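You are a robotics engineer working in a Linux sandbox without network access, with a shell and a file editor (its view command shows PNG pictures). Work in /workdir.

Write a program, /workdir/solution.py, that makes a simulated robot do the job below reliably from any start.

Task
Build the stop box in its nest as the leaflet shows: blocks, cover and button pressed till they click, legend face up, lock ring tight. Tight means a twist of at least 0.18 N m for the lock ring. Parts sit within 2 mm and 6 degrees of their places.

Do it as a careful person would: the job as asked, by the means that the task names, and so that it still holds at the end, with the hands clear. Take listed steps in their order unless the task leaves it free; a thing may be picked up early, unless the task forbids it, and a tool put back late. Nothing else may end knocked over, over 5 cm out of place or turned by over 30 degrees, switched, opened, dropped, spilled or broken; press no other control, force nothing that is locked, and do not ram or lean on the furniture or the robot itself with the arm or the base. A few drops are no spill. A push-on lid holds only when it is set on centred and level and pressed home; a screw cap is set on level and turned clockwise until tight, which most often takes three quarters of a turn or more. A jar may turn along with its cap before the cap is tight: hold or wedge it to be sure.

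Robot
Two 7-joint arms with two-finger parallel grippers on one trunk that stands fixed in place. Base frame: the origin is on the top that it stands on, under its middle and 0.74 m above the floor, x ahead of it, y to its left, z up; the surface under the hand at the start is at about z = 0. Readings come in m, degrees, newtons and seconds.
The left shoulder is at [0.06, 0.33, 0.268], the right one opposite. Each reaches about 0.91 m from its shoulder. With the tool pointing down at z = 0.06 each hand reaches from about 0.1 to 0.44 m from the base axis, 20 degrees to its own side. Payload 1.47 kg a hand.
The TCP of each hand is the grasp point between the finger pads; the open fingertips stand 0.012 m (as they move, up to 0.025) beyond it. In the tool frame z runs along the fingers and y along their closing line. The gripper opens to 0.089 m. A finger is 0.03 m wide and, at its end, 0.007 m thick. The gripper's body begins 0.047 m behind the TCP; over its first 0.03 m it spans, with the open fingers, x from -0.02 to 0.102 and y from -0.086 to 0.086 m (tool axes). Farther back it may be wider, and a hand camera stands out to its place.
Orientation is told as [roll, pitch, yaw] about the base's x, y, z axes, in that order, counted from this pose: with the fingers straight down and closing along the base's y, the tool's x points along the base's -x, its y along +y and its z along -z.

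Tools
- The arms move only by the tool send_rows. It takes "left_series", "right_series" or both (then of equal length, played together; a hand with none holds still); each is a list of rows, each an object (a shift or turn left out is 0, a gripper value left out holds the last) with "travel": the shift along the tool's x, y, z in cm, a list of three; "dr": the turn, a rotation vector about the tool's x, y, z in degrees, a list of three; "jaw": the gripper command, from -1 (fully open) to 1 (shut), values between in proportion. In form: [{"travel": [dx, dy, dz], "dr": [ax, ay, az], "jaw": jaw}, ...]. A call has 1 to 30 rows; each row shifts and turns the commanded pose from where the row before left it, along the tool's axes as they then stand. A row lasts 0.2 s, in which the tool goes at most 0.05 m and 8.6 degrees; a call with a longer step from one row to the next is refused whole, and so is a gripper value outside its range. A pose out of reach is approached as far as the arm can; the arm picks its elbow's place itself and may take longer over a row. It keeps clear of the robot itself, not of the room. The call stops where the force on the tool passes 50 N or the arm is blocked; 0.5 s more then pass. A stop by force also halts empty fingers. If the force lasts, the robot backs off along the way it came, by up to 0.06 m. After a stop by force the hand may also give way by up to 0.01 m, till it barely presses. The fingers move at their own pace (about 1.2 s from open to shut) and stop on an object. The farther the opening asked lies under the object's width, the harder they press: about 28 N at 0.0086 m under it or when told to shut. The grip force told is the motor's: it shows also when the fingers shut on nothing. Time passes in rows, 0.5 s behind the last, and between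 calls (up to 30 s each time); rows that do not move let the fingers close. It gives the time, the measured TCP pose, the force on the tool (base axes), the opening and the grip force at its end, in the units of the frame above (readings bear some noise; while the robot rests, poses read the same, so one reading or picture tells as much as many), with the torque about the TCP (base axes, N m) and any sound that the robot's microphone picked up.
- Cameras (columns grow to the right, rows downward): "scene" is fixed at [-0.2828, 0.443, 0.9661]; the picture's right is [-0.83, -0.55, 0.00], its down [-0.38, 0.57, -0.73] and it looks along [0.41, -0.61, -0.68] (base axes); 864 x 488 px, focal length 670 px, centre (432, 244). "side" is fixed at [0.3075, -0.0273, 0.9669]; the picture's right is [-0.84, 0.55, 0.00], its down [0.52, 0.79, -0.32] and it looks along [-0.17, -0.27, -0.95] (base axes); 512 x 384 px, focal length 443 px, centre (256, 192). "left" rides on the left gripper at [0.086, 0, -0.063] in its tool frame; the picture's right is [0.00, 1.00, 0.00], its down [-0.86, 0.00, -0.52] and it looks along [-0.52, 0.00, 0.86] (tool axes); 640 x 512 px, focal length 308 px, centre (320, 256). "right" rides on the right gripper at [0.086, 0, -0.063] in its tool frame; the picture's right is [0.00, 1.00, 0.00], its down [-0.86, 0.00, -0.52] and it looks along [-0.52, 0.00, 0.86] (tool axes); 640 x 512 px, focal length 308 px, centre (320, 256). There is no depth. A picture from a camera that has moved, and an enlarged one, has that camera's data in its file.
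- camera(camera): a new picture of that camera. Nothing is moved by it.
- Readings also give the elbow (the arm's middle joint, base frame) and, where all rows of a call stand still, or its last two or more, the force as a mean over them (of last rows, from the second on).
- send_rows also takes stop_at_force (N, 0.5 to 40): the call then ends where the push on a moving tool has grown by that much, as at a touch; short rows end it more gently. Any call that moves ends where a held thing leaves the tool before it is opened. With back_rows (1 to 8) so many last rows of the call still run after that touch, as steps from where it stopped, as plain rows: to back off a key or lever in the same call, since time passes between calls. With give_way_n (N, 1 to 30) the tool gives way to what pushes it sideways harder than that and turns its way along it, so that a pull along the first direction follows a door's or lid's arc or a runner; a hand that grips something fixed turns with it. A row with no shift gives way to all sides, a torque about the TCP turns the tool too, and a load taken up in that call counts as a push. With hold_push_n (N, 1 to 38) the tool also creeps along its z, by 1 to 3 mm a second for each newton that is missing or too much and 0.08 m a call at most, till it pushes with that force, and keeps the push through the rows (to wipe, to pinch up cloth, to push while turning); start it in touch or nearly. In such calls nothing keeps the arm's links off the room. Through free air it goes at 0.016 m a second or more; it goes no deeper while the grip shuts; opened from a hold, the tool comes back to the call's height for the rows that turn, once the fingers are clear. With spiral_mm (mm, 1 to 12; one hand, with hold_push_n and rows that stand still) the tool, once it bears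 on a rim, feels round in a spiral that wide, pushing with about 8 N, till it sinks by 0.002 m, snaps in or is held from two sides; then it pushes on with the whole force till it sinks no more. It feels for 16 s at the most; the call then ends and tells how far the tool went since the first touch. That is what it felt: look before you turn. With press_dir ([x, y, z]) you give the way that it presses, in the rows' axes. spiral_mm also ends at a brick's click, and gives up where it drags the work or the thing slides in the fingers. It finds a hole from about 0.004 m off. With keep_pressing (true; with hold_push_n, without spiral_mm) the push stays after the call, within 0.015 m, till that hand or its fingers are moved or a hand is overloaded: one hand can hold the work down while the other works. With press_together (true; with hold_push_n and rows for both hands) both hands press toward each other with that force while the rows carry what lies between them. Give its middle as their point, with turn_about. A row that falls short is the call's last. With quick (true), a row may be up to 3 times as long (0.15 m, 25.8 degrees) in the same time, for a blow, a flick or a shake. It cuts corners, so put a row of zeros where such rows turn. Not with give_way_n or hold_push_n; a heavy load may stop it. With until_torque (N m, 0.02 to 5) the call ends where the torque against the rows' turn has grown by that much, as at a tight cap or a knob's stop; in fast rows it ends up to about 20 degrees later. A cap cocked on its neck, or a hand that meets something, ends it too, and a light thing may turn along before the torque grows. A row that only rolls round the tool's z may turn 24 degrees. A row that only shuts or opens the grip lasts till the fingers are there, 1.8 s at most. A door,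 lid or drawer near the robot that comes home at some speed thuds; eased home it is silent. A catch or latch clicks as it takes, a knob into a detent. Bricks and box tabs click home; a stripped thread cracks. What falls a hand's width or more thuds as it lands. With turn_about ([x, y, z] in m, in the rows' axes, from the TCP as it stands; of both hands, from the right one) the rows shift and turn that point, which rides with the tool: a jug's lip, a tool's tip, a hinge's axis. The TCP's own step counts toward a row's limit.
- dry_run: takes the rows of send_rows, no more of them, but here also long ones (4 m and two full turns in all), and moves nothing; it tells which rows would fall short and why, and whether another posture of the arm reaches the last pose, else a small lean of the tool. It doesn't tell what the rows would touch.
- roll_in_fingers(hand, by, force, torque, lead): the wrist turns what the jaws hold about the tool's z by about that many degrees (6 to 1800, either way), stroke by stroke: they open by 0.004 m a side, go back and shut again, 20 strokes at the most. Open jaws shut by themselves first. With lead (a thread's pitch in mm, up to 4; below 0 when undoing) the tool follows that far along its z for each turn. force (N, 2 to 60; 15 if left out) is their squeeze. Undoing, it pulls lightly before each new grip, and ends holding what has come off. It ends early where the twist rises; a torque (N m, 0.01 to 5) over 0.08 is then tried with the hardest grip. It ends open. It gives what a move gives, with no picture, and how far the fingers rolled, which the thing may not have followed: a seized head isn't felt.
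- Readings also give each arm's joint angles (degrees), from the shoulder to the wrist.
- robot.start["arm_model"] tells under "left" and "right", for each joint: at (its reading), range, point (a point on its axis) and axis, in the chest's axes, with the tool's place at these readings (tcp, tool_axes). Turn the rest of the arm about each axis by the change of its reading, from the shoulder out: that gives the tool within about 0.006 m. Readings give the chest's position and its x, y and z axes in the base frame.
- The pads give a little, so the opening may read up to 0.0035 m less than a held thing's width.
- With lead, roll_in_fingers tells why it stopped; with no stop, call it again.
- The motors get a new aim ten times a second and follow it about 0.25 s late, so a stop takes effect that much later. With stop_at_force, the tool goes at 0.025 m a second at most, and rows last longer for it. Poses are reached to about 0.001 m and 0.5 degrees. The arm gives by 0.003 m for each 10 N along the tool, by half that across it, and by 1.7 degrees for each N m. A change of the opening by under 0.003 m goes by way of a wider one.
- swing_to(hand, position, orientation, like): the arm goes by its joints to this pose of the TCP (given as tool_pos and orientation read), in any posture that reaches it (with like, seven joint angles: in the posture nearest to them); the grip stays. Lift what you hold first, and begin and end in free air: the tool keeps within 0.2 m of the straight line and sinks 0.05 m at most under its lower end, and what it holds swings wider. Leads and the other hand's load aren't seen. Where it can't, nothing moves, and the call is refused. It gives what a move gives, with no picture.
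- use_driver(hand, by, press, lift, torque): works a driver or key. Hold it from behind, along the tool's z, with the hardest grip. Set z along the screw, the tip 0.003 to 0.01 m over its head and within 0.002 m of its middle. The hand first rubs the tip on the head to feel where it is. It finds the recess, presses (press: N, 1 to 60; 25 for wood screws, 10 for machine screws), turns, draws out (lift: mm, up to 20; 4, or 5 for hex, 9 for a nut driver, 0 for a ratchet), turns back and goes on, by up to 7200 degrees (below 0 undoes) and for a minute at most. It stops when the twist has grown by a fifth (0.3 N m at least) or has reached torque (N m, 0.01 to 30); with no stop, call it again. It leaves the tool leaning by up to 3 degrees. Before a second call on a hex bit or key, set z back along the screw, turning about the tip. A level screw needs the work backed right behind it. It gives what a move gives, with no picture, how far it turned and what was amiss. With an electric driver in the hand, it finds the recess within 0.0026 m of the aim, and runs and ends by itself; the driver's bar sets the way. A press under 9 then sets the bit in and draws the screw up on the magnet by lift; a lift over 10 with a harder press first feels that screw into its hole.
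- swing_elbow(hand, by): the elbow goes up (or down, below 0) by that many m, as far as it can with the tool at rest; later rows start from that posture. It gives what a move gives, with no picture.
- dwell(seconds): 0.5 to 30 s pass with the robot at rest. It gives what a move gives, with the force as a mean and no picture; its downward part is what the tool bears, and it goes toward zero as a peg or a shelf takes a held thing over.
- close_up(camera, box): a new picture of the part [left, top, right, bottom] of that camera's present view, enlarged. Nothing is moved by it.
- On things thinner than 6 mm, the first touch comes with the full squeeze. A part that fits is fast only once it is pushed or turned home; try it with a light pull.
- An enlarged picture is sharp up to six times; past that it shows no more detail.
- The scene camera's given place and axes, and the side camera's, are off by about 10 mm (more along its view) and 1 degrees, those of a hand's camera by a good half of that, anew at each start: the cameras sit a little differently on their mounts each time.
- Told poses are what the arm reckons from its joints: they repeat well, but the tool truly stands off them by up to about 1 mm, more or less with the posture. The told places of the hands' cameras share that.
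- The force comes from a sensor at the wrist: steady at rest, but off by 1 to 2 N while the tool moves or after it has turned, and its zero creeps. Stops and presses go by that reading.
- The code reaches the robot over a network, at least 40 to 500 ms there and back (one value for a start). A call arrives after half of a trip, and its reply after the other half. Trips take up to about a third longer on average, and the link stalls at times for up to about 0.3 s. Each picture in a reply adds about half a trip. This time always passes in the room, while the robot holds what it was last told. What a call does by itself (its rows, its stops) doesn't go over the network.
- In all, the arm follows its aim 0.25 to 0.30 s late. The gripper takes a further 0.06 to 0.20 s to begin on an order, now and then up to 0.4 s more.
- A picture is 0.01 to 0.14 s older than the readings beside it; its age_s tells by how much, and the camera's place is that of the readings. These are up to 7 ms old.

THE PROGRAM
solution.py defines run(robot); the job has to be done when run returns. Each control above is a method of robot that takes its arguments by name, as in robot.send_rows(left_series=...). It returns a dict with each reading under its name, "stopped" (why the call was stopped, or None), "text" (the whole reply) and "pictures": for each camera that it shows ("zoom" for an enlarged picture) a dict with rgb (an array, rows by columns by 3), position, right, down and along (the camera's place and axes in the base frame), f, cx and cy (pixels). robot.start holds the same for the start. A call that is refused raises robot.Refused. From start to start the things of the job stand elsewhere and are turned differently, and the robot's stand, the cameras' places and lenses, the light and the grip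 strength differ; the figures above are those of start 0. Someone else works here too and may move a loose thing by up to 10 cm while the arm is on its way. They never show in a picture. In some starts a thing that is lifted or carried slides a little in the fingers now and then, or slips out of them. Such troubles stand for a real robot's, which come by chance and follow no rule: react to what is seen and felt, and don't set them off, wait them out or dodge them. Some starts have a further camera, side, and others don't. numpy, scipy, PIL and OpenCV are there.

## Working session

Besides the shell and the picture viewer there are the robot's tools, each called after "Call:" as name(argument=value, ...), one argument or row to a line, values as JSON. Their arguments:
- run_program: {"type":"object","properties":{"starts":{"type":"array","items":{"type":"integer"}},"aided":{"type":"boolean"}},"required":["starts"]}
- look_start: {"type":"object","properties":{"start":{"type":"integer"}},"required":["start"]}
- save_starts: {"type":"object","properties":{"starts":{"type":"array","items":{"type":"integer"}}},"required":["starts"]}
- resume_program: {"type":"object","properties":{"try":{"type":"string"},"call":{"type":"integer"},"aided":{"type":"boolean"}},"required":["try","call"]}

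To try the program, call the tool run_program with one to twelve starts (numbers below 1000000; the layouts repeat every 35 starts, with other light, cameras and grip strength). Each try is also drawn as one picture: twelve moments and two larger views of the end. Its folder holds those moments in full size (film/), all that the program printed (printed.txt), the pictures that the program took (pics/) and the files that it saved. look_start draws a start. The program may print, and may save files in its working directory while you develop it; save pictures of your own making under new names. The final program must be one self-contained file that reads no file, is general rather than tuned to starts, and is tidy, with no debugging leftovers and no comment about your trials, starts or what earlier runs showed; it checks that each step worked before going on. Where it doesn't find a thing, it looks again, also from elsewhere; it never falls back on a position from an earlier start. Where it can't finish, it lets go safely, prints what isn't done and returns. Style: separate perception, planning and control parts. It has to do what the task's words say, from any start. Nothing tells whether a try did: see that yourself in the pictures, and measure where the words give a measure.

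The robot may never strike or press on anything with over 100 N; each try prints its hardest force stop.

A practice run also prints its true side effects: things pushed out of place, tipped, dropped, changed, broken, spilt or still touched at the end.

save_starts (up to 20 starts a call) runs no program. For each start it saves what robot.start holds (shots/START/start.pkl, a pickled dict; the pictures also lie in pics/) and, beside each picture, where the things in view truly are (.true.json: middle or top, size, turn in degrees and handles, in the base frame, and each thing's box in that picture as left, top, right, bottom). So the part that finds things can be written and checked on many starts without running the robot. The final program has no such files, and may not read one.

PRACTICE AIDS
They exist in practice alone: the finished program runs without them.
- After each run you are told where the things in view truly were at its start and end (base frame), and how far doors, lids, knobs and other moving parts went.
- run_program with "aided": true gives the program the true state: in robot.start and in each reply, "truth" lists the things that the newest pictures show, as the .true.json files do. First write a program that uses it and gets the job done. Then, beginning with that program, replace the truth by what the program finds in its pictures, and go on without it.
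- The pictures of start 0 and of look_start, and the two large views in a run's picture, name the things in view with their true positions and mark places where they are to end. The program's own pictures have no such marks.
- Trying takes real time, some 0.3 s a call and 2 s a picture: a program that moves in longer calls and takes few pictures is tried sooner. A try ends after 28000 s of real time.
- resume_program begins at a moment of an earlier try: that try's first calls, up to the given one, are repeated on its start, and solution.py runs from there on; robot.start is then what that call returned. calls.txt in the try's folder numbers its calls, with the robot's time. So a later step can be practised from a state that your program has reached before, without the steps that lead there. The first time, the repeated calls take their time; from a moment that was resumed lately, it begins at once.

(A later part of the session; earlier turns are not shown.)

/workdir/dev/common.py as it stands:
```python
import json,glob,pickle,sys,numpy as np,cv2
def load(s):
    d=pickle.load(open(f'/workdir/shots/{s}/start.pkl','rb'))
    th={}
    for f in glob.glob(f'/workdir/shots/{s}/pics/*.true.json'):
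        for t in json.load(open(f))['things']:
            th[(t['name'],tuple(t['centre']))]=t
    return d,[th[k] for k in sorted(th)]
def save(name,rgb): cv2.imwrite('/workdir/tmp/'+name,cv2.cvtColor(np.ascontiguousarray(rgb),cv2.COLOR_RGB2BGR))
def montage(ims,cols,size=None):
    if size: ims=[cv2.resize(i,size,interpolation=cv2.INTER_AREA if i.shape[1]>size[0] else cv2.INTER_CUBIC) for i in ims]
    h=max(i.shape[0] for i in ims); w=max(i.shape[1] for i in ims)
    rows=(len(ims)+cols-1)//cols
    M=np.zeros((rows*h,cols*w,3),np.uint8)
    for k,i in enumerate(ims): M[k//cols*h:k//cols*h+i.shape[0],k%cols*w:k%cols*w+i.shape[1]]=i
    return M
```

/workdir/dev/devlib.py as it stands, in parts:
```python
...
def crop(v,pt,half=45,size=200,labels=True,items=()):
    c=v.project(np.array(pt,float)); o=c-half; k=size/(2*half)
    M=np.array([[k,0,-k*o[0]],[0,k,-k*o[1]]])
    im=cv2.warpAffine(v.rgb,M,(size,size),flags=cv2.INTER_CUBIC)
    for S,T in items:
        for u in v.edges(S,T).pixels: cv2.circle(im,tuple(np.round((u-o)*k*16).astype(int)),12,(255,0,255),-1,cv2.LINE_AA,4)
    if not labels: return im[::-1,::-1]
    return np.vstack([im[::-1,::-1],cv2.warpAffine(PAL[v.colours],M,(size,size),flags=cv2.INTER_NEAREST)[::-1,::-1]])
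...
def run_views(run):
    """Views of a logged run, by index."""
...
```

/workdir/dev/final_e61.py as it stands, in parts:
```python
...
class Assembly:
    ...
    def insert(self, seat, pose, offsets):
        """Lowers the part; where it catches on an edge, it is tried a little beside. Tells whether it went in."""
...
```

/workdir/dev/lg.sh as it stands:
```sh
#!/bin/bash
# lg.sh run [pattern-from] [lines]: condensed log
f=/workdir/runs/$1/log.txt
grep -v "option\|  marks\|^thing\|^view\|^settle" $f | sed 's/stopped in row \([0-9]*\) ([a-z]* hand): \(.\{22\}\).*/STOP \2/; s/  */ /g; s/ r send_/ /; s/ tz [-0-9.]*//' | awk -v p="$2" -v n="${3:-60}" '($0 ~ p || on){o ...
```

```bash
cd /workdir; dev/lg.sh 070_start263 "SLIPPED" 110; grep -n "option\|locate\|LEAD\|^view" runs/070_start263/log.txt | tail -120 | head -80
```

```text
SLIPPED gland
MISHAP the gland slipped out of the fingers
LEAD gland [ 240.7 -143.85 15. ]
 284.5  3 [ 237.7 -146.7 150.1 40. ] F [ 0.3 0.1 -0.1] gap 30.0 0.1 J [-40 2 164 5]
 286.4  1 [ 237.7 -146.7 149.9 40. ] F [ 0. 0.1 -0.2] gap 88.3 0.0 J [-40 2 164 5]
 289.5 r swing 0 [ 234.8 -133.1 150.5 -59.9] F [ 0.1 -0.2 0.3] gap 88.3 0.1 J [-34 1 160 118]
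 290.8  2 [ 234.8 -133.7 104.4 -59.9] F [-0.1 0. 0.1] gap 88.3 0.0 J [-28 2 165 119]
 292.4  2 [ 234.7 -133.1 150.2 -59.9] F [0.2 0. 0.2] gap 88.3 0.1 J [-34 2 161 118]
 295.9 r swing 0 [ 235.2 -155. 150.4 60.1] F [ 0.1 -0.2 0.2] gap 88.3 0.0 J [-51 -6 172 -14]
 297.1  2 [ 234.5 -154.8 103.6 60.1] F [-0.1 -0.1 -0.1] gap 88.3 0.0 J [-43 -7 177 -14]
 298.7  2 [ 234.3 -155.2 150.2 60.1] F [ 0.1 -0.4 0.1] gap 88.3 0.0 J [-52 -6 172 -14]
 302.1 r swing 0 [ 253.5 -144. 149.9 -179.9] F [ 0.1 -0.4 0.9] gap 88.3 0.1 J [ -30 -1 157 -143]
 303.4  2 [ 253.1 -144.2 103.8 -180. ] F [-0.4 -0.5 0.5] gap 88.3 0.1 J [ -24 -1 161 -144]
locate gland 1.05 flat 1.13 [ 185.76 -186.9 15.74] lean 87.6 90.0
LEAD gland [ 185.61 -186.24 13.1 ]
 312.8  2 [ 254.1 -144.4 150.3 180. ] F [-0.2 -0.3 0.5] gap 88.3 0.0 J [ -30 -1 157 -143]
 318.9 r swing 0 [ 180.2 -175.4 150.1 -60. ] F [-0.4 0. -0.1] gap 88.3 0.0 J [-54 -2 170 124]
 320.1  2 [ 179.9 -175.9 102.1 -59.9] F [ 0. -0.1 -0.1] gap 88.3 0.1 J [-48 -2 176 125]
 321.7  2 [ 179.8 -175.5 150.3 -59.9] F [-0.1 0.2 -0.1] gap 88.3 0.2 J [-54 -2 170 124]
 325.2 r swing 0 [ 186.3 -186.5 163. 60.1] F [ 0. -0.1 -0.1] gap 88.3 0.0 J [-62 -6 171 -7]
 329.2 r swing 0 [ 198.6 -186.2 150.6 180. ] F [-0.4 -0.3 1. ] gap 88.3 0.0 J [ -50 -4 168 -139]
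 330.4  2 [ 198. -186.1 102.1 180. ] F [-0.4 -0.7 0.7] gap 88.3 0.1 J [ -43 -5 174 -140]
locate gland 1.01 flat 1.04 [ 188.54 -186.48 19.54] lean 54.7 90.0
 342.4  12 [ 197.9 -186.5 400.2 -179.9] F [-0.3 0.1 0.7] gap 88.3 0.1 J [ -46 -4 125 -136]
 346.8 r swing 0 [ 365.6 -215.9 400.1 -30. ] F [-0.4 -0.1 0.2] gap 88.3 0.1 J [-12 0 102 41]
 348.4  4 [ 366. -215.6 323.1 -29.9] F [-0.2 -0.1 0.1] gap 88.3 0.1 J [-14 1 116 38]
 351.0  4 [ 365.5 -216.1 399.9 -30. ] F [-0.2 -0.4 -0.1] gap 88.3 0.0 J [-13 1 102 41]
 353.0 r swing 0 [ 227.2 -168.1 400.2 60.3] F [-0.1 0. 0.2] gap 88.3 0.1 J [-51 0 130 -19]
 355.5  8 [ 227.2 -167.9 213.2 60.1] F [ 0. -0.3 0.4] gap 88.3 0.0 J [-60 1 165 -20]
LEAD gland [ 191.78 -186.42 19. ]
 360.3 r swing 0 [ 186.2 -175.6 150.1 -60. ] F [ 0.2 -0.1 0. ] gap 88.3 0.0 J [-53 -5 170 125]
 361.5  2 [ 186.5 -175.6 108.7 -59.9] F [-0.1 -0.5 0.2] gap 88.3 0.1 J [-48 -5 175 126]
 363.1  2 [ 186. -175.6 150.1 -59.9] F [-0.1 -0.2 -0.4] gap 88.3 0.1 J [-53 -5 170 125]
 366.7 r swing 0 [ 192.6 -186.6 169.4 59.9] F [-0.3 -0.4 0.1] gap 88.3 0.1 J [-61 -4 170 -9]
 370.6 r swing 0 [ 204.7 -186.6 150.3 179.9] F [-0.3 -0.8 1. ] gap 88.3 0.1 J [ -48 -3 167 -140]
 371.9  2 [ 204.6 -186.8 108.3 180. ] F [-0.4 -0.5 1.2] gap 88.3 0.0 J [ -43 -4 172 -141]
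locate gland 1.06 flat 1.08 [ 189.2 -186.8 22.14] lean 55.0 90.0
LEAD gland [ 335.28 -227.93 35. ]
 380.3  2 [ 204.2 -186.8 150. 179.9] F [-0.3 -0.1 0.6] gap 88.3 0.1 J [ -48 -4 168 -140]
 386.3 r swing 0 [ 335.7 -215.6 150.4 -90. ] F [-0.2 -0.7 0.4] gap 88.3 0.0 J [-25 2 154 121]
 387.6  2 [ 336.1 -215. 124.5 -89.9] F [ 0.3 -0.4 0.5] gap 88.3 0.2 J [-22 3 156 122]
 389.2  2 [ 335.9 -215.6 150. -89.9] F [-0.4 -0.5 0. ] gap 88.3 0.0 J [-25 2 154 121]
 392.7 r swing 0 [ 324.9 -234.5 150.2 29.9] F [-0.2 -0.2 -0.1] gap 88.3 0.1 J [-40 -2 167 -11]
 393.9  2 [ 324.9 -234.1 124.5 29.9] F [-0.4 -0.2 0.1] gap 88.3 0.0 J [-36 -2 169 -11]
 395.6  2 [ 324.6 -233.9 149.9 29.8] F [ 0. -0.2 -0.3] gap 88.3 0.1 J [-40 -2 167 -11]
 398.9 r swing 0 [ 346.8 -234.7 149.9 150. ] F [-0.3 -0.7 0.8] gap 88.3 0.1 J [ -23 0 152 -139]
 400.2  2 [ 346.3 -234.4 124. 149.9] F [-0.3 -0.8 0.5] gap 88.3 0.1 J [ -20 0 154 -140]
locate gland 1.08 flat 0.45 [ 336.15 -227.6 36.77] lean 80.5 90.0
LEAD gland [ 345.79 -312.6 99. ]
 408.4  2 [ 346.2 -234.3 150.4 149.9] F [-0.3 -0.2 0.7] gap 88.3 0.0 J [ -23 0 152 -139]
 414.6 r swing 0 [ 352.1 -301.7 188.3 -120. ] F [-0.2 -0.4 0.1] gap 88.3 0.0 J [-29 0 150 133]
 418.5 r swing 0 [ 333.2 -312.6 187.7 -0. ] F [-0.5 -0.4 -0.1] gap 88.3 0.0 J [-47 0 164 4]
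 422.4 r swing 0 [ 352.5 -323.4 188. 120. ] F [-0.3 -0.3 0.6] gap 88.3 0.1 J [ -30 0 150 -127]
locate gland 0.80 flat 0.63 [ 335.23 -227.24 38.72] lean 108.0 90.0
 431.5 r swing 0 [ 250.6 -149.8 379.9 44.9] F [ 0.3 -0.2 -0.4] gap 88.3 0.1 J [-58 0 140 -3]
LEAD gland [ 299.98 -334.3 3. ]
 436.1 r swing 0 [ 306.7 -323.5 150.2 -119.8] F [-0.3 -0.3 0.2] gap 88.3 0.1 J [-37 2 162 129]
 437.6  3 [ 305.9 -323.3 91.9 -119.7] F [-0.5 -0.2 0.1] gap 88.3 0.0 J [-28 3 167 131]
 439.4  3 [ 306.1 -323.5 149.9 -119.7] F [-0.8 -0.4 -0.1] gap 88.3 0.1 J [-37 3 162 129]
 442.9 r swing 0 [ 300.4 -333.9 152.9 0.1] F [-0.1 -0.4 -0.4] gap 88.3 0.1 J [-44 -1 166 0]
 446.8 r swing 0 [ 306.4 -345. 150. 120. ] F [-0.2 -0.5 0.2] gap 88.3 0.0 J [ -37 1 162 -133]
 448.3  3 [ 306.7 -345. 92.6 120. ] F [-0.2 -0.3 0.4] gap 88.3 0.0 J [ -28 0 167 -134]
locate gland 0.00 flat 0.68 [ 240.7 -143.85 65.44] lean 0.1 90.0
LEAD gland [ 368.55 -335.71 3. ]
 456.2  3 [ 306. -345.5 150.2 120. ] F [-0.1 -0.5 -0.1] gap 88.3 0.1 J [ -37 0 162 -132]
 462.2 r swing 0 [ 375.4 -324.8 150.2 -120.1] F [ 0.2 -0.3 0.2] gap 88.3 0.0 J [-21 3 150 129]
 463.6  3 [ 375.1 -325.1 91.9 -120. ] F [-0.4 -0.2 -0.1] gap 88.3 0.1 J [-13 4 155 131]
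 465.5  3 [ 374.8 -325. 150. -120. ] F [-0.2 -0.3 0.1] gap 88.3 0.0 J [-21 1 151 129]
 468.9 r swing 0 [ 356.6 -335.6 149.8 0.1] F [-0.3 -0.2 -0.2] gap 88.3 0.1 J [-36 0 164 -1]
 470.4  3 [ 356.6 -335.5 92. 0.1] F [-0.2 -0.3 -0.2] gap 88.3 0.1 J [-26 0 169 -1]
 472.2  3 [ 356.1 -335.7 150.3 0.1] F [-0.3 -0.3 -0.3] gap 88.3 0.1 J [-36 0 164 -1]
 475.6 r swing 0 [ 375. -346.4 150.6 120.2] F [ 0. -0.4 0. ] gap 88.3 0.0 J [ -20 0 150 -132]
 477.1  3 [ 375.3 -346.3 91.9 120.2] F [ 0.1 -0.4 0.3] gap 88.3 0.1 J [ -12 0 154 -134]
locate gland 0.28 flat 0.49 [ 363.76 -335.62 14.35] lean 76.8 90.0
 484.4  3 [ 375.4 -346.9 150.2 120.2] F [-0.1 -0.6 0. ] gap 88.3 0.0 J [ -20 0 150 -132]
 488.2 r swing 0 [ 360.8 -230.4 380.6 -0. ] F [-0.4 -0.6 -0.3] gap 88.3 0.0 J [-30 0 120 18]
LEAD gland [ 368.34 -371.62 59. ]
 492.1 r swing 0 [ 374.6 -360.3 150. -119.9] F [-0.1 -0.4 0.2] gap 88.3 0.1 J [-21 2 151 123]
 493.2  1 [ 375.7 -360.7 148.1 -119.8] F [-0.4 0. 0.8] gap 88.3 0.0 J [-20 2 151 123]
 497.2 r swing 0 [ 356.3 -372. 150. 0.1] F [-0.3 0. -0.2] gap 88.3 0.1 J [-35 0 164 -10]
 498.2  1 [ 356.4 -371.9 148.6 0. ] F [-0.3 -0.4 -0.1] gap 88.3 0.0 J [-35 0 164 -10]
 502.1 r swing 0 [ 374.8 -382.3 150.2 120. ] F [-0.4 -0.4 0.1] gap 88.3 0.0 J [ -19 -2 149 -136]
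 503.1  1 [ 374.7 -382.1 148.1 119.9] F [-0.1 -0.6 0.4] gap 88.3 0.2 J [ -19 -2 149 -136]
locate gland 0.00 flat 0.77 [ 240.7 -143.85 65.44] lean 0.1 90.0
 510.7 r swing 0 [ 284.6 -381.5 150.4 119.9] F [-0.3 -0.5 0.3] gap 88.3 0.0 J [ -41 -2 164 -140]
 514.4 r swing 0 [400.6 -50.3 380.5 35. ] F [-0.4 -0.2 0.1] gap 88.3 0.0 J [-22 -1 120 6]
LEAD gland [383.09 156.32 35. ]
 518.5 r swing 0 [382.9 59.1 243.7 -90.1] F [-0.2 -0.4 0.6] gap 88.3 0.1 J [ -5 5 126 118]
 522.3 r swing 0 [339.1 79.6 225.3 60.1] F [ 0.1 -0.3 0.1] gap 88.3 0.0 J [ -9 5 137 -9]
 524.8  5 [339. 78.9 329.9 60. ] F [-0.1 -0.6 0.2] gap 88.3 0.0 J [-15 2 125 -7]
 527.0 r swing 0 [299.2 205.1 329.9 149.8] F [-0.6 -0.4 0.4] gap 88.3 0.1 J [ 28 3 65 -74]
 528.7  4 [299.4 204.7 243.6 149.8] F [-0.5 -0.6 1. ] gap 88.3 0.1 J [ 27 0 80 -69]
locate gland 0.75 flat 0.68 [367.57 201.48 18.41] lean 95.0 90.0
 537.2  1 [299. 204.2 259.9 149.9] F [-0.4 -0.5 0.4] gap 88.3 0.0 J [ 27 0 78 -70]
 540.2 r swing 0 [340.4 59.7 380.4 19.7] F [-0.6 -0.6 -0.1] gap 88.3 0.0 J [ 1 -7 91 34]
LEAD gland [ -3.03 -29.63 39. ]
 543.4 r swing 0 [ 81.4 -78.9 246.9 -29.8] F [-0.7 -0.4 0. ] gap 88.3 0.0 J [-52 1 158 85]
NO REACH [ 96.6 142.94 276.47 60. ]
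 545.9 r swing 0 [ 142.8 -144. 247.3 -29.9] F [-0.6 -0.4 0. ] gap 88.3 0.1 J [-54 1 156 64]
 550.9 r swing 0 [ 170.3 69.9 276.4 -150. ] F [-0.3 -0.5 1. ] gap 88.3 0.1 J [ 15 2 93 -148]
locate gland 0.72 flat 0.11 [ -5.72 -28.59 101.84] lean 85.9 90.0
LEAD gland [59.84 9.78 27. ]
 561.5 r swing 0 [156.9 9.8 235.7 0. ] F [-0.6 -0.3 -0.1] gap 88.3 0.0 J [-14 5 131 52]
 563.5 r swing 0 [108.8 93.8 235.6 60. ] F [-0.7 -0.4 0.2] gap 88.3 0.0 J [ 11 3 101 18]
refused 2 [171.37 158.3 235.45 60. ] [74.09 27.24 0. 77.84 5.99 99.2 13.77]
refused 1 [139.38 128.84 238.25 60.05] [76.35 19.12 0. 89.36 7.06 95.59 15.53]
 565.7 r swing 0 [124.4 111.8 237.9 60.1] F [-0.5 -0.3 0. ] gap 88.3 0.0 J [15 3 95 17]
refused 0 [139.38 128.84 238.25 60.05] [76.35 19.12 0. 89.36 7.06 95.59 15.53]
 566.9  1 [124.3 111.7 259. 60.1] F [-0.7 -0.1 0.2] gap 88.3 0.0 J [15 3 92 17]
refused 2 [186.08 177. 260. 60.01] [ 73.1 33.12 0. 64.74 5.93 106.52 13.58]
2017:locate gland 0.48 flat 0.85 [284.89 101.07   5.61] lean 166.9 180.0
2018:LEAD gland [286.21 189.31   3.  ]
2022:view 106
2026:view 107
2028:   option share 0.23 iou 0.55 sunk 17.6 lean 70
2029:   option share 0.23 iou 0.55 sunk 18.8 lean 60
2030:   option share 0.23 iou 0.50 sunk 18.2 lean 50
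2031:   option share 0.20 iou 0.50 sunk 18.2 lean 35
2032:   option share 0.21 iou 0.51 sunk 18.9 lean 32
2033:   option share 0.25 iou 0.50 sunk 19.5 lean 34
2034:   option share 0.27 iou 0.50 sunk 20.7 lean 43
2035:   option share 0.26 iou 0.49 sunk 21.3 lean 46
2036:   option share 0.20 iou 0.48 sunk 21.1 lean 64
2037:   option share 0.15 iou 0.48 sunk 19.2 lean 73
2038:   option share 0.23 iou 0.49 sunk 20.3 lean 94
2039:   option share 0.26 iou 0.50 sunk 21.2 lean 96
2040:   option share 0.26 iou 0.55 sunk 20.8 lean 74
2041:   option share 0.27 iou 0.55 sunk 20.5 lean 81
2042:   option share 0.21 iou 0.54 sunk 21.3 lean 99
2043:   option share 0.24 iou 0.52 sunk 24.1 lean 111
2044:   option share 0.25 iou 0.52 sunk 24.3 lean 119
2045:   option share 0.25 iou 0.53 sunk 23.5 lean 134
2046:   option share 0.24 iou 0.53 sunk 21.0 lean 145
2047:   option share 0.23 iou 0.51 sunk 16.7 lean 156
2048:   option share 0.24 iou 0.50 sunk 20.1 lean 151
2049:   option share 0.27 iou 0.48 sunk 22.0 lean 145
2050:   option share 0.26 iou 0.51 sunk 21.4 lean 132
2051:   option share 0.24 iou 0.54 sunk 22.9 lean 120
2052:   option share 0.25 iou 0.54 sunk 24.0 lean 62
2053:   option share 0.27 iou 0.54 sunk 23.6 lean 67
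2054:   option share 0.26 iou 0.55 sunk 22.5 lean 79
2055:   option share 0.26 iou 0.52 sunk 22.0 lean 92
2056:   option share 0.25 iou 0.51 sunk 24.3 lean 104
2057:   option share 0.26 iou 0.51 sunk 24.4 lean 111
2058:   option share 0.27 iou 0.50 sunk 25.7 lean 118
2059:   option share 0.25 iou 0.51 sunk 22.6 lean 135
2060:   option share 0.23 iou 0.48 sunk 22.2 lean 144
2061:   option share 0.26 iou 0.49 sunk 22.3 lean 144
2062:   option share 0.23 iou 0.49 sunk 22.4 lean 138
2063:   option share 0.22 iou 0.50 sunk 22.7 lean 134
2064:   option share 0.00 iou 0.00 sunk 0.0 lean 0
2065:   option share 0.00 iou 0.00 sunk 0.0 lean 0
2066:   option share 0.00 iou 0.00 sunk 0.0 lean 180
2069:   option share 0.00 iou 0.00 sunk 0.0 lean 180
2070:   option share 0.21 iou 0.45 sunk 0.0 lean 90
2071:   option share 0.21 iou 0.43 sunk 0.0 lean 0
2072:   option share 0.20 iou 0.41 sunk 0.0 lean 0
2073:   option share 0.23 iou 0.44 sunk 0.0 lean 90
2074:   option share 0.25 iou 0.47 sunk 0.0 lean 90
2075:   option share 0.20 iou 0.46 sunk 0.0 lean 90
2076:   option share 0.15 iou 0.44 sunk 0.0 lean 180
2077:   option share 0.15 iou 0.44 sunk 0.0 lean 180
2078:   option share 0.21 iou 0.44 sunk 0.0 lean 90
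2079:   option share 0.18 iou 0.45 sunk 0.0 lean 90
2080:   option share 0.16 iou 0.45 sunk 0.0 lean 180
2081:   option share 0.16 iou 0.44 sunk 0.0 lean 180
2082:   option share 0.00 iou 0.00 sunk 0.0 lean 0
2083:   option share 0.26 iou 0.47 sunk 0.0 lean 90
2084:   option share 0.20 iou 0.46 sunk 0.0 lean 90
2087:locate gland 0.00 flat 0.73 [ 240.7  -143.85   65.24] lean 179.9 90.0
2088:LEAD gland [ 302.33 -664.93    7.  ]
2092:view 108
2094:view 109
2096:view 110
2097:   option share 0.13 iou 0.30 sunk 31.2 lean 91
2098:   option share 0.14 iou 0.28 sunk 30.9 lean 104
2099:   option share 0.12 iou 0.27 sunk 33.1 lean 113
2100:   option share 0.11 iou 0.27 sunk 35.0 lean 126
2101:   option share 0.14 iou 0.28 sunk 32.4 lean 136
2102:   option share 0.15 iou 0.28 sunk 31.6 lean 146
2103:   option share 0.15 iou 0.29 sunk 28.4 lean 150
2104:   option share 0.11 iou 0.28 sunk 32.6 lean 144
2105:   option share 0.13 iou 0.28 sunk 33.4 lean 135
2106:   option share 0.16 iou 0.28 sunk 35.0 lean 122
2107:   option share 0.15 iou 0.28 sunk 34.6 lean 119
2108:   option share 0.13 iou 0.28 sunk 34.7 lean 103
2109:   option share 0.11 iou 0.30 sunk 30.8 lean 90
2110:   option share 0.12 iou 0.28 sunk 32.5 lean 99
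2111:   option share 0.12 iou 0.26 sunk 33.6 lean 114
2112:   option share 0.14 iou 0.28 sunk 32.6 lean 134
```

```bash
cd /workdir; grep -n "LEAD\|^view\|^locate" runs/070_start263/log.txt | sed -n '/LEAD/,$p' | head -24; sed -n '/LEAD gland \[ 185/,/^locate/p' runs/070_start263/log.txt | grep option | head -70; sed -n '/^GLAND/,/^$/p' src/25_kinds.py; grep -n "gland" src/25_kinds.py
```

```text
215:LEAD gland [ 240.7  -143.85   15.  ]
220:view 26
224:view 27
228:view 28
288:locate gland 1.05 flat 1.13 [ 185.76 -186.9    15.74] lean 87.6 90.0
289:LEAD gland [ 185.61 -186.24   13.1 ]
293:view 29
296:view 30
299:view 31
359:locate gland 1.01 flat 1.04 [ 188.54 -186.48   19.54] lean 54.7 90.0
363:view 32
367:view 33
368:LEAD gland [ 191.78 -186.42   19.  ]
371:view 34
374:view 35
377:view 36
437:locate gland 1.06 flat 1.08 [ 189.2  -186.8    22.14] lean 55.0 90.0
438:LEAD gland [ 335.28 -227.93   35.  ]
442:view 37
446:view 38
450:view 39
510:locate gland 1.08 flat 0.45 [ 336.15 -227.6    36.77] lean 80.5 90.0
511:LEAD gland [ 345.79 -312.6    99.  ]
514:view 40
   option share 0.36 iou 0.78 sunk 3.8 lean 79
   option share 0.35 iou 0.78 sunk 5.1 lean 77
   option share 0.31 iou 0.75 sunk 5.5 lean 65
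   option share 0.33 iou 0.73 sunk 3.9 lean 53
   option share 0.32 iou 0.72 sunk 1.7 lean 52
   option share 0.33 iou 0.71 sunk 1.2 lean 55
   option share 0.33 iou 0.72 sunk 4.5 lean 52
   option share 0.36 iou 0.71 sunk 6.8 lean 57
   option share 0.31 iou 0.72 sunk 4.3 lean 65
   option share 0.33 iou 0.72 sunk 5.8 lean 75
   option share 0.35 iou 0.76 sunk 5.0 lean 84
   option share 0.37 iou 0.78 sunk 5.5 lean 94
   option share 0.38 iou 0.78 sunk 4.9 lean 92
   option share 0.34 iou 0.79 sunk 5.4 lean 102
   option share 0.30 iou 0.77 sunk 5.2 lean 107
   option share 0.34 iou 0.73 sunk 7.0 lean 126
   option share 0.32 iou 0.73 sunk 3.8 lean 129
   option share 0.31 iou 0.72 sunk 1.6 lean 130
   option share 0.32 iou 0.72 sunk 2.0 lean 128
   option share 0.31 iou 0.73 sunk 5.8 lean 129
   option share 0.32 iou 0.73 sunk 5.2 lean 124
   option share 0.30 iou 0.73 sunk 5.8 lean 116
   option share 0.34 iou 0.76 sunk 6.5 lean 100
   option share 0.35 iou 0.78 sunk 6.1 lean 94
   option share 0.35 iou 0.76 sunk 2.9 lean 78
   option share 0.36 iou 0.76 sunk 6.3 lean 90
   option share 0.30 iou 0.72 sunk 5.7 lean 92
   option share 0.30 iou 0.70 sunk 4.6 lean 98
   option share 0.24 iou 0.68 sunk 4.9 lean 104
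   option share 0.33 iou 0.65 sunk 5.0 lean 108
   option share 0.36 iou 0.64 sunk 5.1 lean 110
   option share 0.38 iou 0.66 sunk 6.3 lean 110
   option share 0.30 iou 0.66 sunk 4.8 lean 111
   option share 0.31 iou 0.69 sunk 5.2 lean 109
   option share 0.29 iou 0.72 sunk 3.4 lean 108
   option share 0.36 iou 0.75 sunk 3.8 lean 106
   option share 0.00 iou 0.00 sunk 0.0 lean 2
   option share 0.30 iou 0.70 sunk 0.0 lean 55
   option share 0.32 iou 0.70 sunk 0.0 lean 126
   option share 0.30 iou 0.62 sunk 0.0 lean 90
   option share 0.34 iou 0.69 sunk 0.0 lean 90
   option share 0.26 iou 0.64 sunk 0.0 lean 90
   option share 0.30 iou 0.62 sunk 0.0 lean 90
   option share 0.29 iou 0.67 sunk 0.0 lean 90
   option share 0.33 iou 0.69 sunk 0.0 lean 90
   option share 0.26 iou 0.64 sunk 0.0 lean 90
   option share 0.33 iou 0.61 sunk 0.0 lean 90
   option share 0.28 iou 0.67 sunk 0.0 lean 90
   option share 0.31 iou 0.59 sunk 0.0 lean 90
   option share 0.26 iou 0.57 sunk 0.0 lean 90
   option share 0.33 iou 0.54 sunk 0.0 lean 90
   option share 0.29 iou 0.54 sunk 0.0 lean 90
   option share 0.00 iou 0.00 sunk 0.0 lean 0
   option share 0.34 iou 0.69 sunk 0.0 lean 90
   option share 0.35 iou 0.68 sunk 0.0 lean 90
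118:    Kind("gland", GLAND, (DARK, GREY, SHADE), BRIGHTNESS, 360,
```

```bash
cd /workdir; cat src/25_kinds.py; cat > /tmp/v263.py <<'E'
import sys; sys.path.insert(0,'/workdir/dev')
from devlib import *
V,get=run_views('070_start263')
ims=[]
for i in (26,27,28,29,30,31):
    v=get(i)
    ims.append(crop(v,(190,-186,13),half=130,size=300))
cv2.imwrite('/workdir/tmp/v263.png',np.hstack(ims)[...,::-1])
E
cd dev; python3 /tmp/v263.py
```

```text
# ======================================================================================
# The things of the job
# ======================================================================================

@dataclass
class Grip:
    """How a part is held to fit it: where the fingertips go and to which side the camera stands, in its frame."""
    tips: tuple
    side: float
    width: float

    @property
    def tool(self):
        return hand_at(*self.tips, self.side) @ shift(z=-fingertip(self.width))


@dataclass
class Faces:
    """Two opposite faces by which a part can be moved. Their frame lies midway, with y from one to the other."""
    frame: np.ndarray
    width: float
    size: tuple

    @cached_property
    def points(self):
        x, z = np.mgrid[-0.45:0.45:7j, -0.45:0.45:7j].reshape(2, -1)
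        return moved(self.frame, np.c_[x * self.size[0], 0 * x, z * self.size[1]])


def diameters(height, width, size):
    return [Faces(shift(z=height) @ turn(z=angle), width, size) for angle in range(0, 180, 15)]


@dataclass(eq=False)
class Kind:
    """A kind of thing: how it looks and how it is held."""
    name: str
    solid: Solid
    colours: tuple = ()  # the main one first
    channels: np.ndarray = None
    period: int = 0  # the least turn about its z axis that leaves its shape the same; 0 for a round one
    grips: tuple = ()
    faces: tuple = ()
    flip: np.ndarray = None  # a half turn that leaves its outline about the same
    rolls: tuple = (np.eye(4),)  # other turns that hardly change its outline
    marks: tuple = ()  # points that look dark and tell its sides apart, the ways they face, and the marks' width
    lettered: bool = False
    thin: bool = False
    steady: float = 6  # the lean from which it safely settles upright
    supports: tuple = (0,)  # the heights at which it may be laid out
    weight: float = 0.1  # N

    def period_at(self, pose):
        """The least turn on the table that leaves it the same as it lies."""
        return self.period if abs(pose[2, 2]) > 0.999 else 360

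    def alike(self, pose):
        """The poses in which it fills the same space."""
        return [pose @ turn(z=angle) for angle in range(0, 360, self.period or 15)]

    def turn_between(self, first, second):
        """The angle between two poses, leaving out turns that do not change its outline."""
        return min(angle_between(first, pose) for side in (second, second @ self.flip) for pose in self.alike(side))


@dataclass(eq=False)
class Thing:
    kind: Kind
    pose: np.ndarray
    exact: bool = False  # whether the pose was measured from several sides

    @property
    def middle(self):
        return moved(self.pose, self.kind.solid.middle)

    @property
    def cloud(self):
        return moved(self.pose, self.kind.solid.cloud)

    def contains(self, point):
        local = np.r_[moved(inverse(self.pose), point), 1]
        return any((planes @ local).max() < 0 for planes in self.kind.solid.planes)


def flip_at(height):
    return shift(z=2 * height) @ turn(x=180)


def dots(xs, ys, z, facing=UP):
    points = np.array([(x, y, z) for x in xs for y in ys], float)
    return points, np.tile(facing, (len(points), 1))


def dots_round(radius, height):
    points = lathe((radius, height), sides=16)
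    return points, points * (1, 1, 0) / radius + (0, 0, 0.3)


def dark_marks(width, *groups):
    return *(np.vstack(column) for column in zip(*groups)), width


BLOCK_TRAITS = dict(
    grips=[Grip((7, 0, 31), 0, 34)],
    faces=[Faces(shift(z=20), 34, (12, 40)), Faces(shift(z=20) @ turn(z=90), 12, (34, 40)),
           Faces(shift(z=22) @ turn(x=90), 43, (5, 8))],
    flip=flip_at(20.2),
    marks=dark_marks(0, dots((-1, 1), (-2, 2), 44),
                     *(dots([2.5 * way], (-2, 0, 2), 42, (way, 0, 0)) for way in (1, -1)),
                     *(dots((-1.2, 0, 1.2), [4 * way], 42, (0, way, 0)) for way in (1, -1))))
KINDS = {kind.name: kind for kind in (
    Kind("nest", NEST, (WHITE, GREY, DARK), HUE, 90, weight=0.7),
    Kind("stand", STAND, (DARK,), weight=0),
    Kind("rim", RIM, channels=BRIGHTNESS),
    Kind("slot", SLOT, channels=BRIGHTNESS),
    Kind("red block", BLOCK, (RED,), HUE, 180, **BLOCK_TRAITS),
    Kind("green block", BLOCK, (GREEN,), HUE, 180, **BLOCK_TRAITS),
    Kind("gland", GLAND, (DARK, GREY, SHADE), BRIGHTNESS, 360,
         grips=[Grip((8.5, 0, 10.5), side, 26.2) for side in (180, 0)],
         faces=[Faces(shift(z=10.3), 26, (9, 20)), Faces(shift(8, 0, 10.3) @ turn(x=90), 20.5, (25, 11)),
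                Faces(shift(12.2, 0, 10.1) @ turn(z=90), 33.8, (7, 7))],
         rolls=[shift(z=10.25) @ turn(x=angle) @ shift(z=-10.25) for angle in range(0, 180, 15)],
         flip=flip_at(10.25), marks=dark_marks(1.5, dots((-1.9, 1.9), range(-8, 9, 2), 0, (0, 0, -1)))),
    Kind("cover", COVER, (YELLOW,), HUE, 90, weight=0.55, steady=36,
         grips=[Grip((0, 0, 14), 0, 68)], faces=[Faces(shift(z=20) @ turn(z=angle), 68, (40, 26)) for angle in (0, 90)],
         flip=flip_at(19.3), marks=dark_marks(0, dots_round(11.1, 41))),
    Kind("legend", LEGEND, (YELLOW,), HUE, 0,
         grips=[Grip((0, 0, -1.5), 0, 58)], faces=diameters(1.5, 58, (6, 3)), flip=flip_at(1.45), supports=(16, 0),
         lettered=True, thin=True, steady=78,
         marks=dark_marks(1.5, dots(np.arange(-15.5, 15, 2), (20.5, 22), 2.9),
                          dots(np.arange(-8.5, 10, 2), (-21.5, -18.5), 2.9))),
    Kind("ring", RING, (DARK, GREY, SHADE), BRIGHTNESS, 0,
         grips=[Grip((0, 0, 3), 0, 32.8)], faces=diameters(5, 32.8, (5, 10)), flip=flip_at(5)),
    Kind("button", BUTTON, (RED,), HUE, 0,
         grips=[Grip((0, 0, 10), 0, 39.6)], faces=diameters(17, 39.6, (5, 9)),
         flip=flip_at(17.5), marks=dark_marks(11, dots((-2, 2), (-2, 2), 0, (0, 0, -1)))))}
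```

View /workdir/tmp/v263.png

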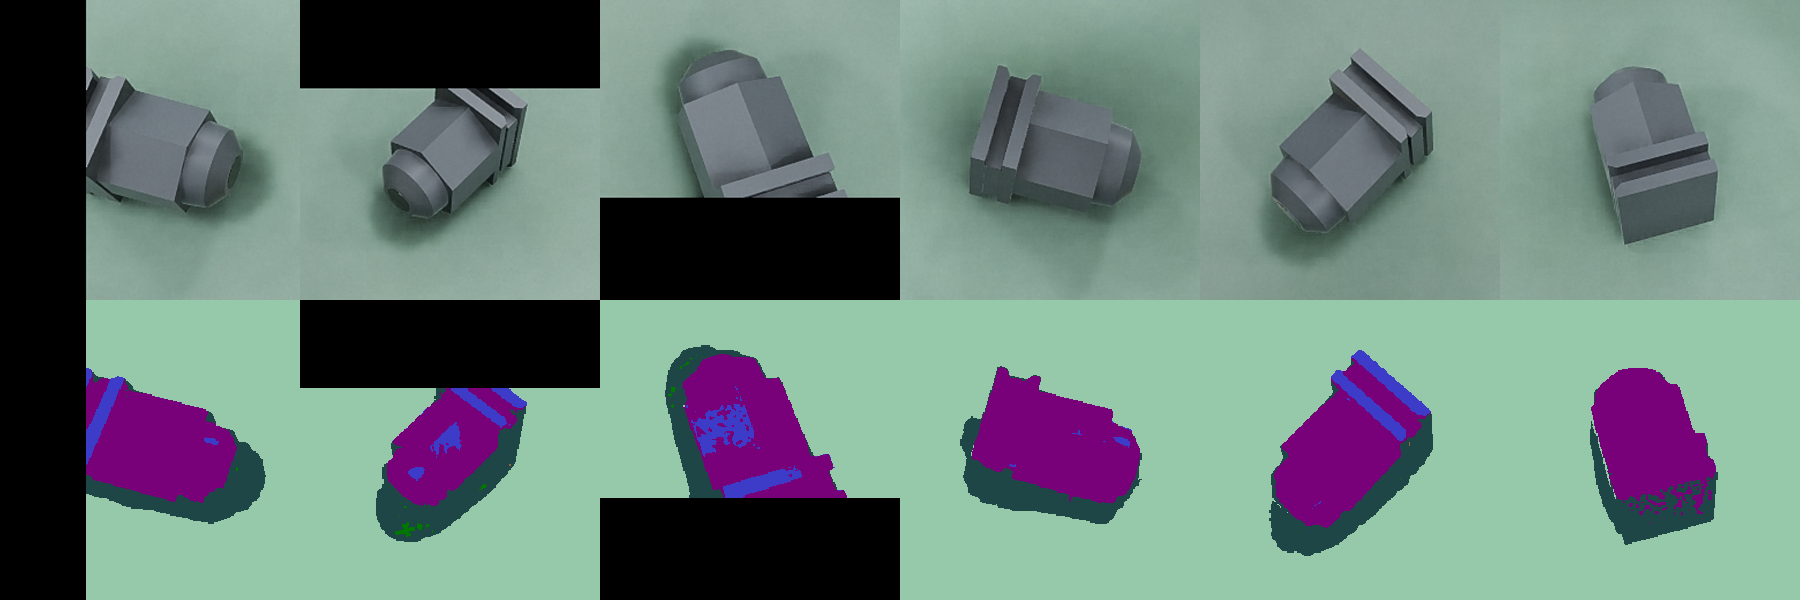

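```bash
cd /workdir; cat src/36_measure.py | sed -n 1,110p; grep -n "GLAND" -A6 src/10_shapes.py | head -40; cat src/20_view.py | sed -n 1,120p
```

```text
# ======================================================================================
# Perception: exact poses from close views
# ======================================================================================

def calibrate(camera, nest, near, far):
    """Finds how the camera sits on the hand, from views of the nest with the hand turned both ways.

    Returns the pose of the nest, with x toward the slot of the base, and the share of edges met.
    """
    def mount(values):
        return CAMERA_MOUNT @ motion(values[:6])

    def plate(values):
        return nest @ shift(*values[6:8]) @ turn(z=values[8])

    def base(values):
        return plate(values) @ shift(*values[9:11]) @ turn(z=values[11])

    def sights(views, solid, place, channels, **options):
        return [Sight(view, solid, lambda values, tool=view.tool: inverse(tool @ mount(values)) @ place(values),
                      channels, **options) for view in views]

    spread, values = (5, 5, 8, 0.5, 0.5, 0.5, 15, 15, 5, 0.5, 0.5, 0.5), None
    outlines = sights(near, NEST, plate, HUE) + sights(far, NEST, plate, HUE, slack=2.0)
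    for reach in (15, 12, 10, 8, 6, 4, 3, 2, 1.2, 1, 0.7, 0.5, 0.5):
        rims = sights(near, RIM, base, BRIGHTNESS) if reach < 1.5 else []
        values, shares = fit_edges(outlines + rims, spread, [reach], values)
        camera.mount = mount(values)

    def slot_edges(pose):
        seen = [(view, view.edges(SLOT, pose)) for view in near]
        return sum(np.minimum(edge_strengths(view, edges, np.arange(-2, 2.1, 0.5), BRIGHTNESS).max(1), 15).sum()
                   for view, edges in seen if len(edges.points))

    side = max((turn(z=angle) for angle in (0, 90, 180, 270)), key=lambda side: slot_edges(base(values) @ side))
    camera.debug = values, sorted(slot_edges(base(values) @ turn(z=a)) for a in (0, 90, 180, 270))  #D
    return plate(values) @ side, np.mean(shares[:len(near)])


FIXED = 0.01


def table_spread(kind, pose):
    """How far a fit may move a thing that lies on the table."""
    return 2, 2, FIXED, FIXED, FIXED, 6 if kind.period_at(pose) else FIXED


def fit_pose(view, kind, pose, spread, reaches, frame=None, screens=()):
    """Moves a thing till its edges fit a view; returns the share of them that were met, and its pose.

    spread is how far it is expected to shift along the axes of a frame and to turn about them.
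    """
    frame = shift(*moved(pose, kind.solid.middle)) if frame is None else frame
    back, rest = inverse(view.pose) @ frame, inverse(frame) @ pose
    sight = Sight(view, kind.solid, lambda values: back @ motion(values) @ rest, kind.channels, screens)
    values, shares = fit_edges([sight], spread, reaches)
    note("fit", kind.name, values, round(shares[0], 2))  #D
    return shares[0], frame @ motion(values) @ rest


def edge_contrasts(view, thing, shifts, step, screens=()):
    """For each shift of a thing and each point of its edges: the change of colour over a step (mm) to both sides."""
    edges = view.edges(thing.kind.solid, thing.pose, screens)
    if not len(edges.points):
        return np.zeros((len(shifts), 1))
    pixels = view.project(moved(thing.pose, edges.points) + shifts[:, None])
    across = step * view.scale(thing.middle) * edges.normals
    change = sample(view.smooth, pixels + across) - sample(view.smooth, pixels - across)
    return np.sqrt(np.minimum(np.linalg.norm(change @ thing.kind.channels.T, axis=2), 50))


def level_shifts(reach, count):
    return np.mgrid[-reach:reach:count * 1j, -reach:reach:count * 1j, :1].reshape(3, -1).T


def snap_to_edges(view, kind, pose):
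    """Shifts and turns a thing on the table to where its edges meet the strongest ones of the picture."""
    middle, shifts, options = moved(pose, kind.solid.middle), level_shifts(9, 19), []
    for angle in range(0, kind.period_at(pose) or 1, 5):
        turned = shift(*middle) @ turn(z=angle) @ shift(*-middle) @ pose
        scores = edge_contrasts(view, Thing(kind, turned), shifts, 0.7).mean(1)
        options.append((scores.max(), shift(*shifts[scores.argmax()]) @ turned))
    return max(options, key=SCORE)[1]


def measure_on_table(view, thing):
    """The exact pose of a thing that lies about where it was last seen, or None if it does not."""
    kind = thing.kind
    score, pose = settle([view], kind, thing.pose)
    note("settle", kind.name, round(score, 2), pose[:2, 3] - thing.pose[:2, 3])  #D
    if score < LEAST_MATCH:
        return None
    share, pose = fit_pose(view, kind, snap_to_edges(view, kind, pose), table_spread(kind, pose), (1.5, 1, 0.7, 0.5))
    return pose if share > 0.4 else None


def measure_in_hand(view, kind, held):
    """The pose of a held part in the tool's frame; it may have slid and swung between the pads."""
    pads = view.tool @ shift(z=fingertip(view.gap) - 6)
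    share, pose = 0, None
    for across, along, swing, reaches in ((0.1, 1, 0.25, (1.5,)), (0.2, 4, 1, (5, 3, 2)), (6, 8, 10, (8, 6, 4, 3, 2))):
        if share < 0.85:
            spread = across, 0.3, along, 0.25, swing, 0.25
            fit = fit_pose(view, kind, view.tool @ held, spread, (*reaches, 1.2, 0.7, 0.4), pads)
            share, pose = fit if fit[0] > share + 0.1 else (share, pose)
    return inverse(view.tool) @ pose if share > 0.35 else None


def measure_box(view, nest, landmarks, things):
    """The pose of the box, which has a little play in its nest, from the edges of its landmarks.
112:GLAND = Solid([cuboid((-4.7, -1.7), (-13.1, 13.1), (0, 20.7)), cuboid((1.7, 4.7), (-13.1, 13.1), (0, 20.7)),
113-               along_x(lathe((11.65, 4.7), (11.65, 21), sides=6) @ turn(z=30)[:3, :3]) + (0, 0, 10.1),
114-               along_x(lathe((8.7, 21), (8.7, 26), (3.7, 29.2), sides=32)) + (0, 0, 10.1)],
115-              blanks=[cuboid((-1.8, 1.8), (-9.7, 9.7), (0, 20.7))], creases=True)
116-COVER = Solid([cuboid((-34.15, 34.15), (-34.15, 34.15), (5.2, 33.4), 1.5),
117-               lathe((11.1, 33.4), (11.1, 45.6), (10.1, 47), sides=32)],
118-              blanks=[lathe((5, 47), (5, 61), sides=12)])
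# ======================================================================================
# Perception: pictures, and fitting shapes to their edges
# ======================================================================================

BRIGHTNESS = np.full((1, 3), 0.577, np.float32)
HUE = np.array([(1, -1, 0), (0.5, 0.5, -1), (0.12, 0.12, 0.12)], np.float32)


TABLE, RED, GREEN, YELLOW, GREY, WHITE, SHADE, OTHER, HIDDEN, DARK = range(10)


def tints(picture):
    """How bright each pixel is, how pale (against green) and how warm, as logarithms."""
    red, green, blue = np.moveaxis(np.log(picture + 8), -1, 0)
    return green, red + blue - 2 * green, red - blue


def commonest(first, second):
    counts, firsts, seconds = np.histogram2d(first, second, 120, ((-0.8, 0.4), (-0.6, 0.6)))
    row, column = np.unravel_index(ndimage.gaussian_filter(counts, 2).argmax(), counts.shape)
    return firsts[row:row + 2].mean(), seconds[column:column + 2].mean()


class Camera:
    """What has been learnt of a hand's camera: how it sits on the hand, and how it shows colours."""

    def __init__(self):
        self.mount = CAMERA_MOUNT
        self.calibrated = False
        self.table_tint = self.contrast = None

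    def learn_colours(self, views):
        """Notes the tint of the green table, and how far that is from the tint of white things."""
        bright, pale, warm = tints(np.vstack([view.smooth[::2, ::2].reshape(-1, 3) for view in views]))
        brightest = bright + pale / 2 > np.percentile(bright + pale / 2, 93)
        white = commonest(pale[brightest], warm[brightest])
        greenish = (pale < white[0] - 0.09) & (np.abs(warm - white[1]) < 0.15)
        self.table_tint = commonest(pale[greenish], warm[greenish])
        self.contrast = np.clip(white[0] - self.table_tint[0], 0.12, 0.3)

    def colour_classes(self, picture, shadow_width):
        """Names each pixel's colour, relative to the table around it: that undoes wide shadows."""
        bright, pale, warm = tints(picture)
        pale, warm = (pale - self.table_tint[0]) / self.contrast, (warm - self.table_tint[1]) / self.contrast
        likely = (np.abs(pale + 0.45) < 0.95) & (np.abs(warm) < 0.55)
        bright = bright - (np.median(bright[likely]) if likely.any() else bright.mean())
        weight = ndimage.uniform_filter(likely + 0.005, shadow_width)
        bright, pale, warm = (layer - ndimage.uniform_filter(layer * likely, shadow_width) / weight
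                              for layer in (bright, pale, warm))
        grey = (np.abs(pale - 1.4) < 0.85) & (np.abs(warm - 0.3) < 1)
        table = (np.abs(pale) < 0.9) & (np.abs(warm) < 0.7)
        tests = {RED: (pale > 1.6) & (warm > 1.6), GREEN: (pale < -0.8) & (np.abs(warm) < -0.6 * pale),
                 YELLOW: (pale < 1.2) & (warm > np.clip(1.15 - 2 * bright, 0.8, 2.2)),
                 WHITE: grey & (bright > 0.2), DARK: grey & (bright < -0.15) & (warm < 0.33), GREY: grey,
                 SHADE: table & (bright < -0.27), TABLE: table}
        return np.select(list(tests.values()), list(tests), OTHER).astype(np.uint8)


class View:
    """A picture from a hand's camera, with the pose of the tool and the gap of the fingers."""

    def __init__(self, picture, tool, gap, camera):
        self.rgb = np.asarray(picture["rgb"])
        self.smooth = cv2.GaussianBlur(self.rgb.astype(np.float32), (0, 0), 1.0)
        self.size = np.array(self.rgb.shape[1::-1])
        self.focal = picture["f"]
        self.centre = np.array([picture["cx"], picture["cy"]]) - 0.5
        self.tool, self.gap, self.camera = tool, gap, camera
        self.fingers = fingers(gap)

    @property
    def pose(self):
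        return self.tool @ self.camera.mount

    def pixels(self, in_camera):
        return self.centre + self.focal * in_camera[..., :2] / np.maximum(in_camera[..., 2:], 1.0)

    def project(self, points):
        return self.pixels(moved(inverse(self.pose), points))

    def on_level(self, pixels, height):
        """Where the lines of sight through pixels meet a level plane."""
        flat = (np.asarray(pixels, float) - self.centre) / self.focal
        rays = np.concatenate([flat, np.ones_like(flat[..., :1])], -1) @ self.pose[:3, :3].T
        return self.pose[:3, 3] + rays * (height - self.pose[2, 3]) / np.minimum(rays[..., 2:], -1e-6)

    def scale(self, point):
        """Pixels to a millimetre at a point."""
        return self.focal / max(moved(inverse(self.pose), point)[2], 1.0)

    def inside(self, pixels, margin=3):
        return ((pixels >= margin) & (pixels < self.size - margin)).all(-1)

    @cached_property
    def colours(self):
        colours = self.camera.colour_classes(self.smooth, int(60 * self.focal / self.pose[2, 3]))
        colours[grown(self.silhouette(self.fingers, self.tool), 12)] = HIDDEN
        return colours

    def silhouette(self, solid, pose, corner=(0, 0), size=None, zoom=1.0):
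        """The pixels that a solid covers, in the whole picture or in a window of it."""
        place = inverse(self.pose) @ pose

        def filled(*pieces):
            mask = np.zeros((self.size if size is None else size)[::-1], np.uint8)
            for piece in pieces:
                pixels = np.round((self.pixels(moved(place, piece)) * zoom - corner) * 16).astype(np.int32)
                cv2.fillConvexPoly(mask, cv2.convexHull(pixels), 1, cv2.LINE_8, 4)
            return mask > 0

        mask = filled(*solid.pieces)
        return mask & ~(filled(solid.bore[0]) & filled(solid.bore[1])) if solid.bore else mask

    def edges(self, solid, pose, screens=()):
        """The edges of a solid that this view shows. Screens are (solid, pose) pairs that hide what is well behind."""
        eye = self.pose[:3, 3]
        points, along, outward, outline = solid.edges(moved(inverse(pose), eye))
        world = moved(pose, points)
        pixels = self.project(world)
        seen = self.inside(pixels)
```

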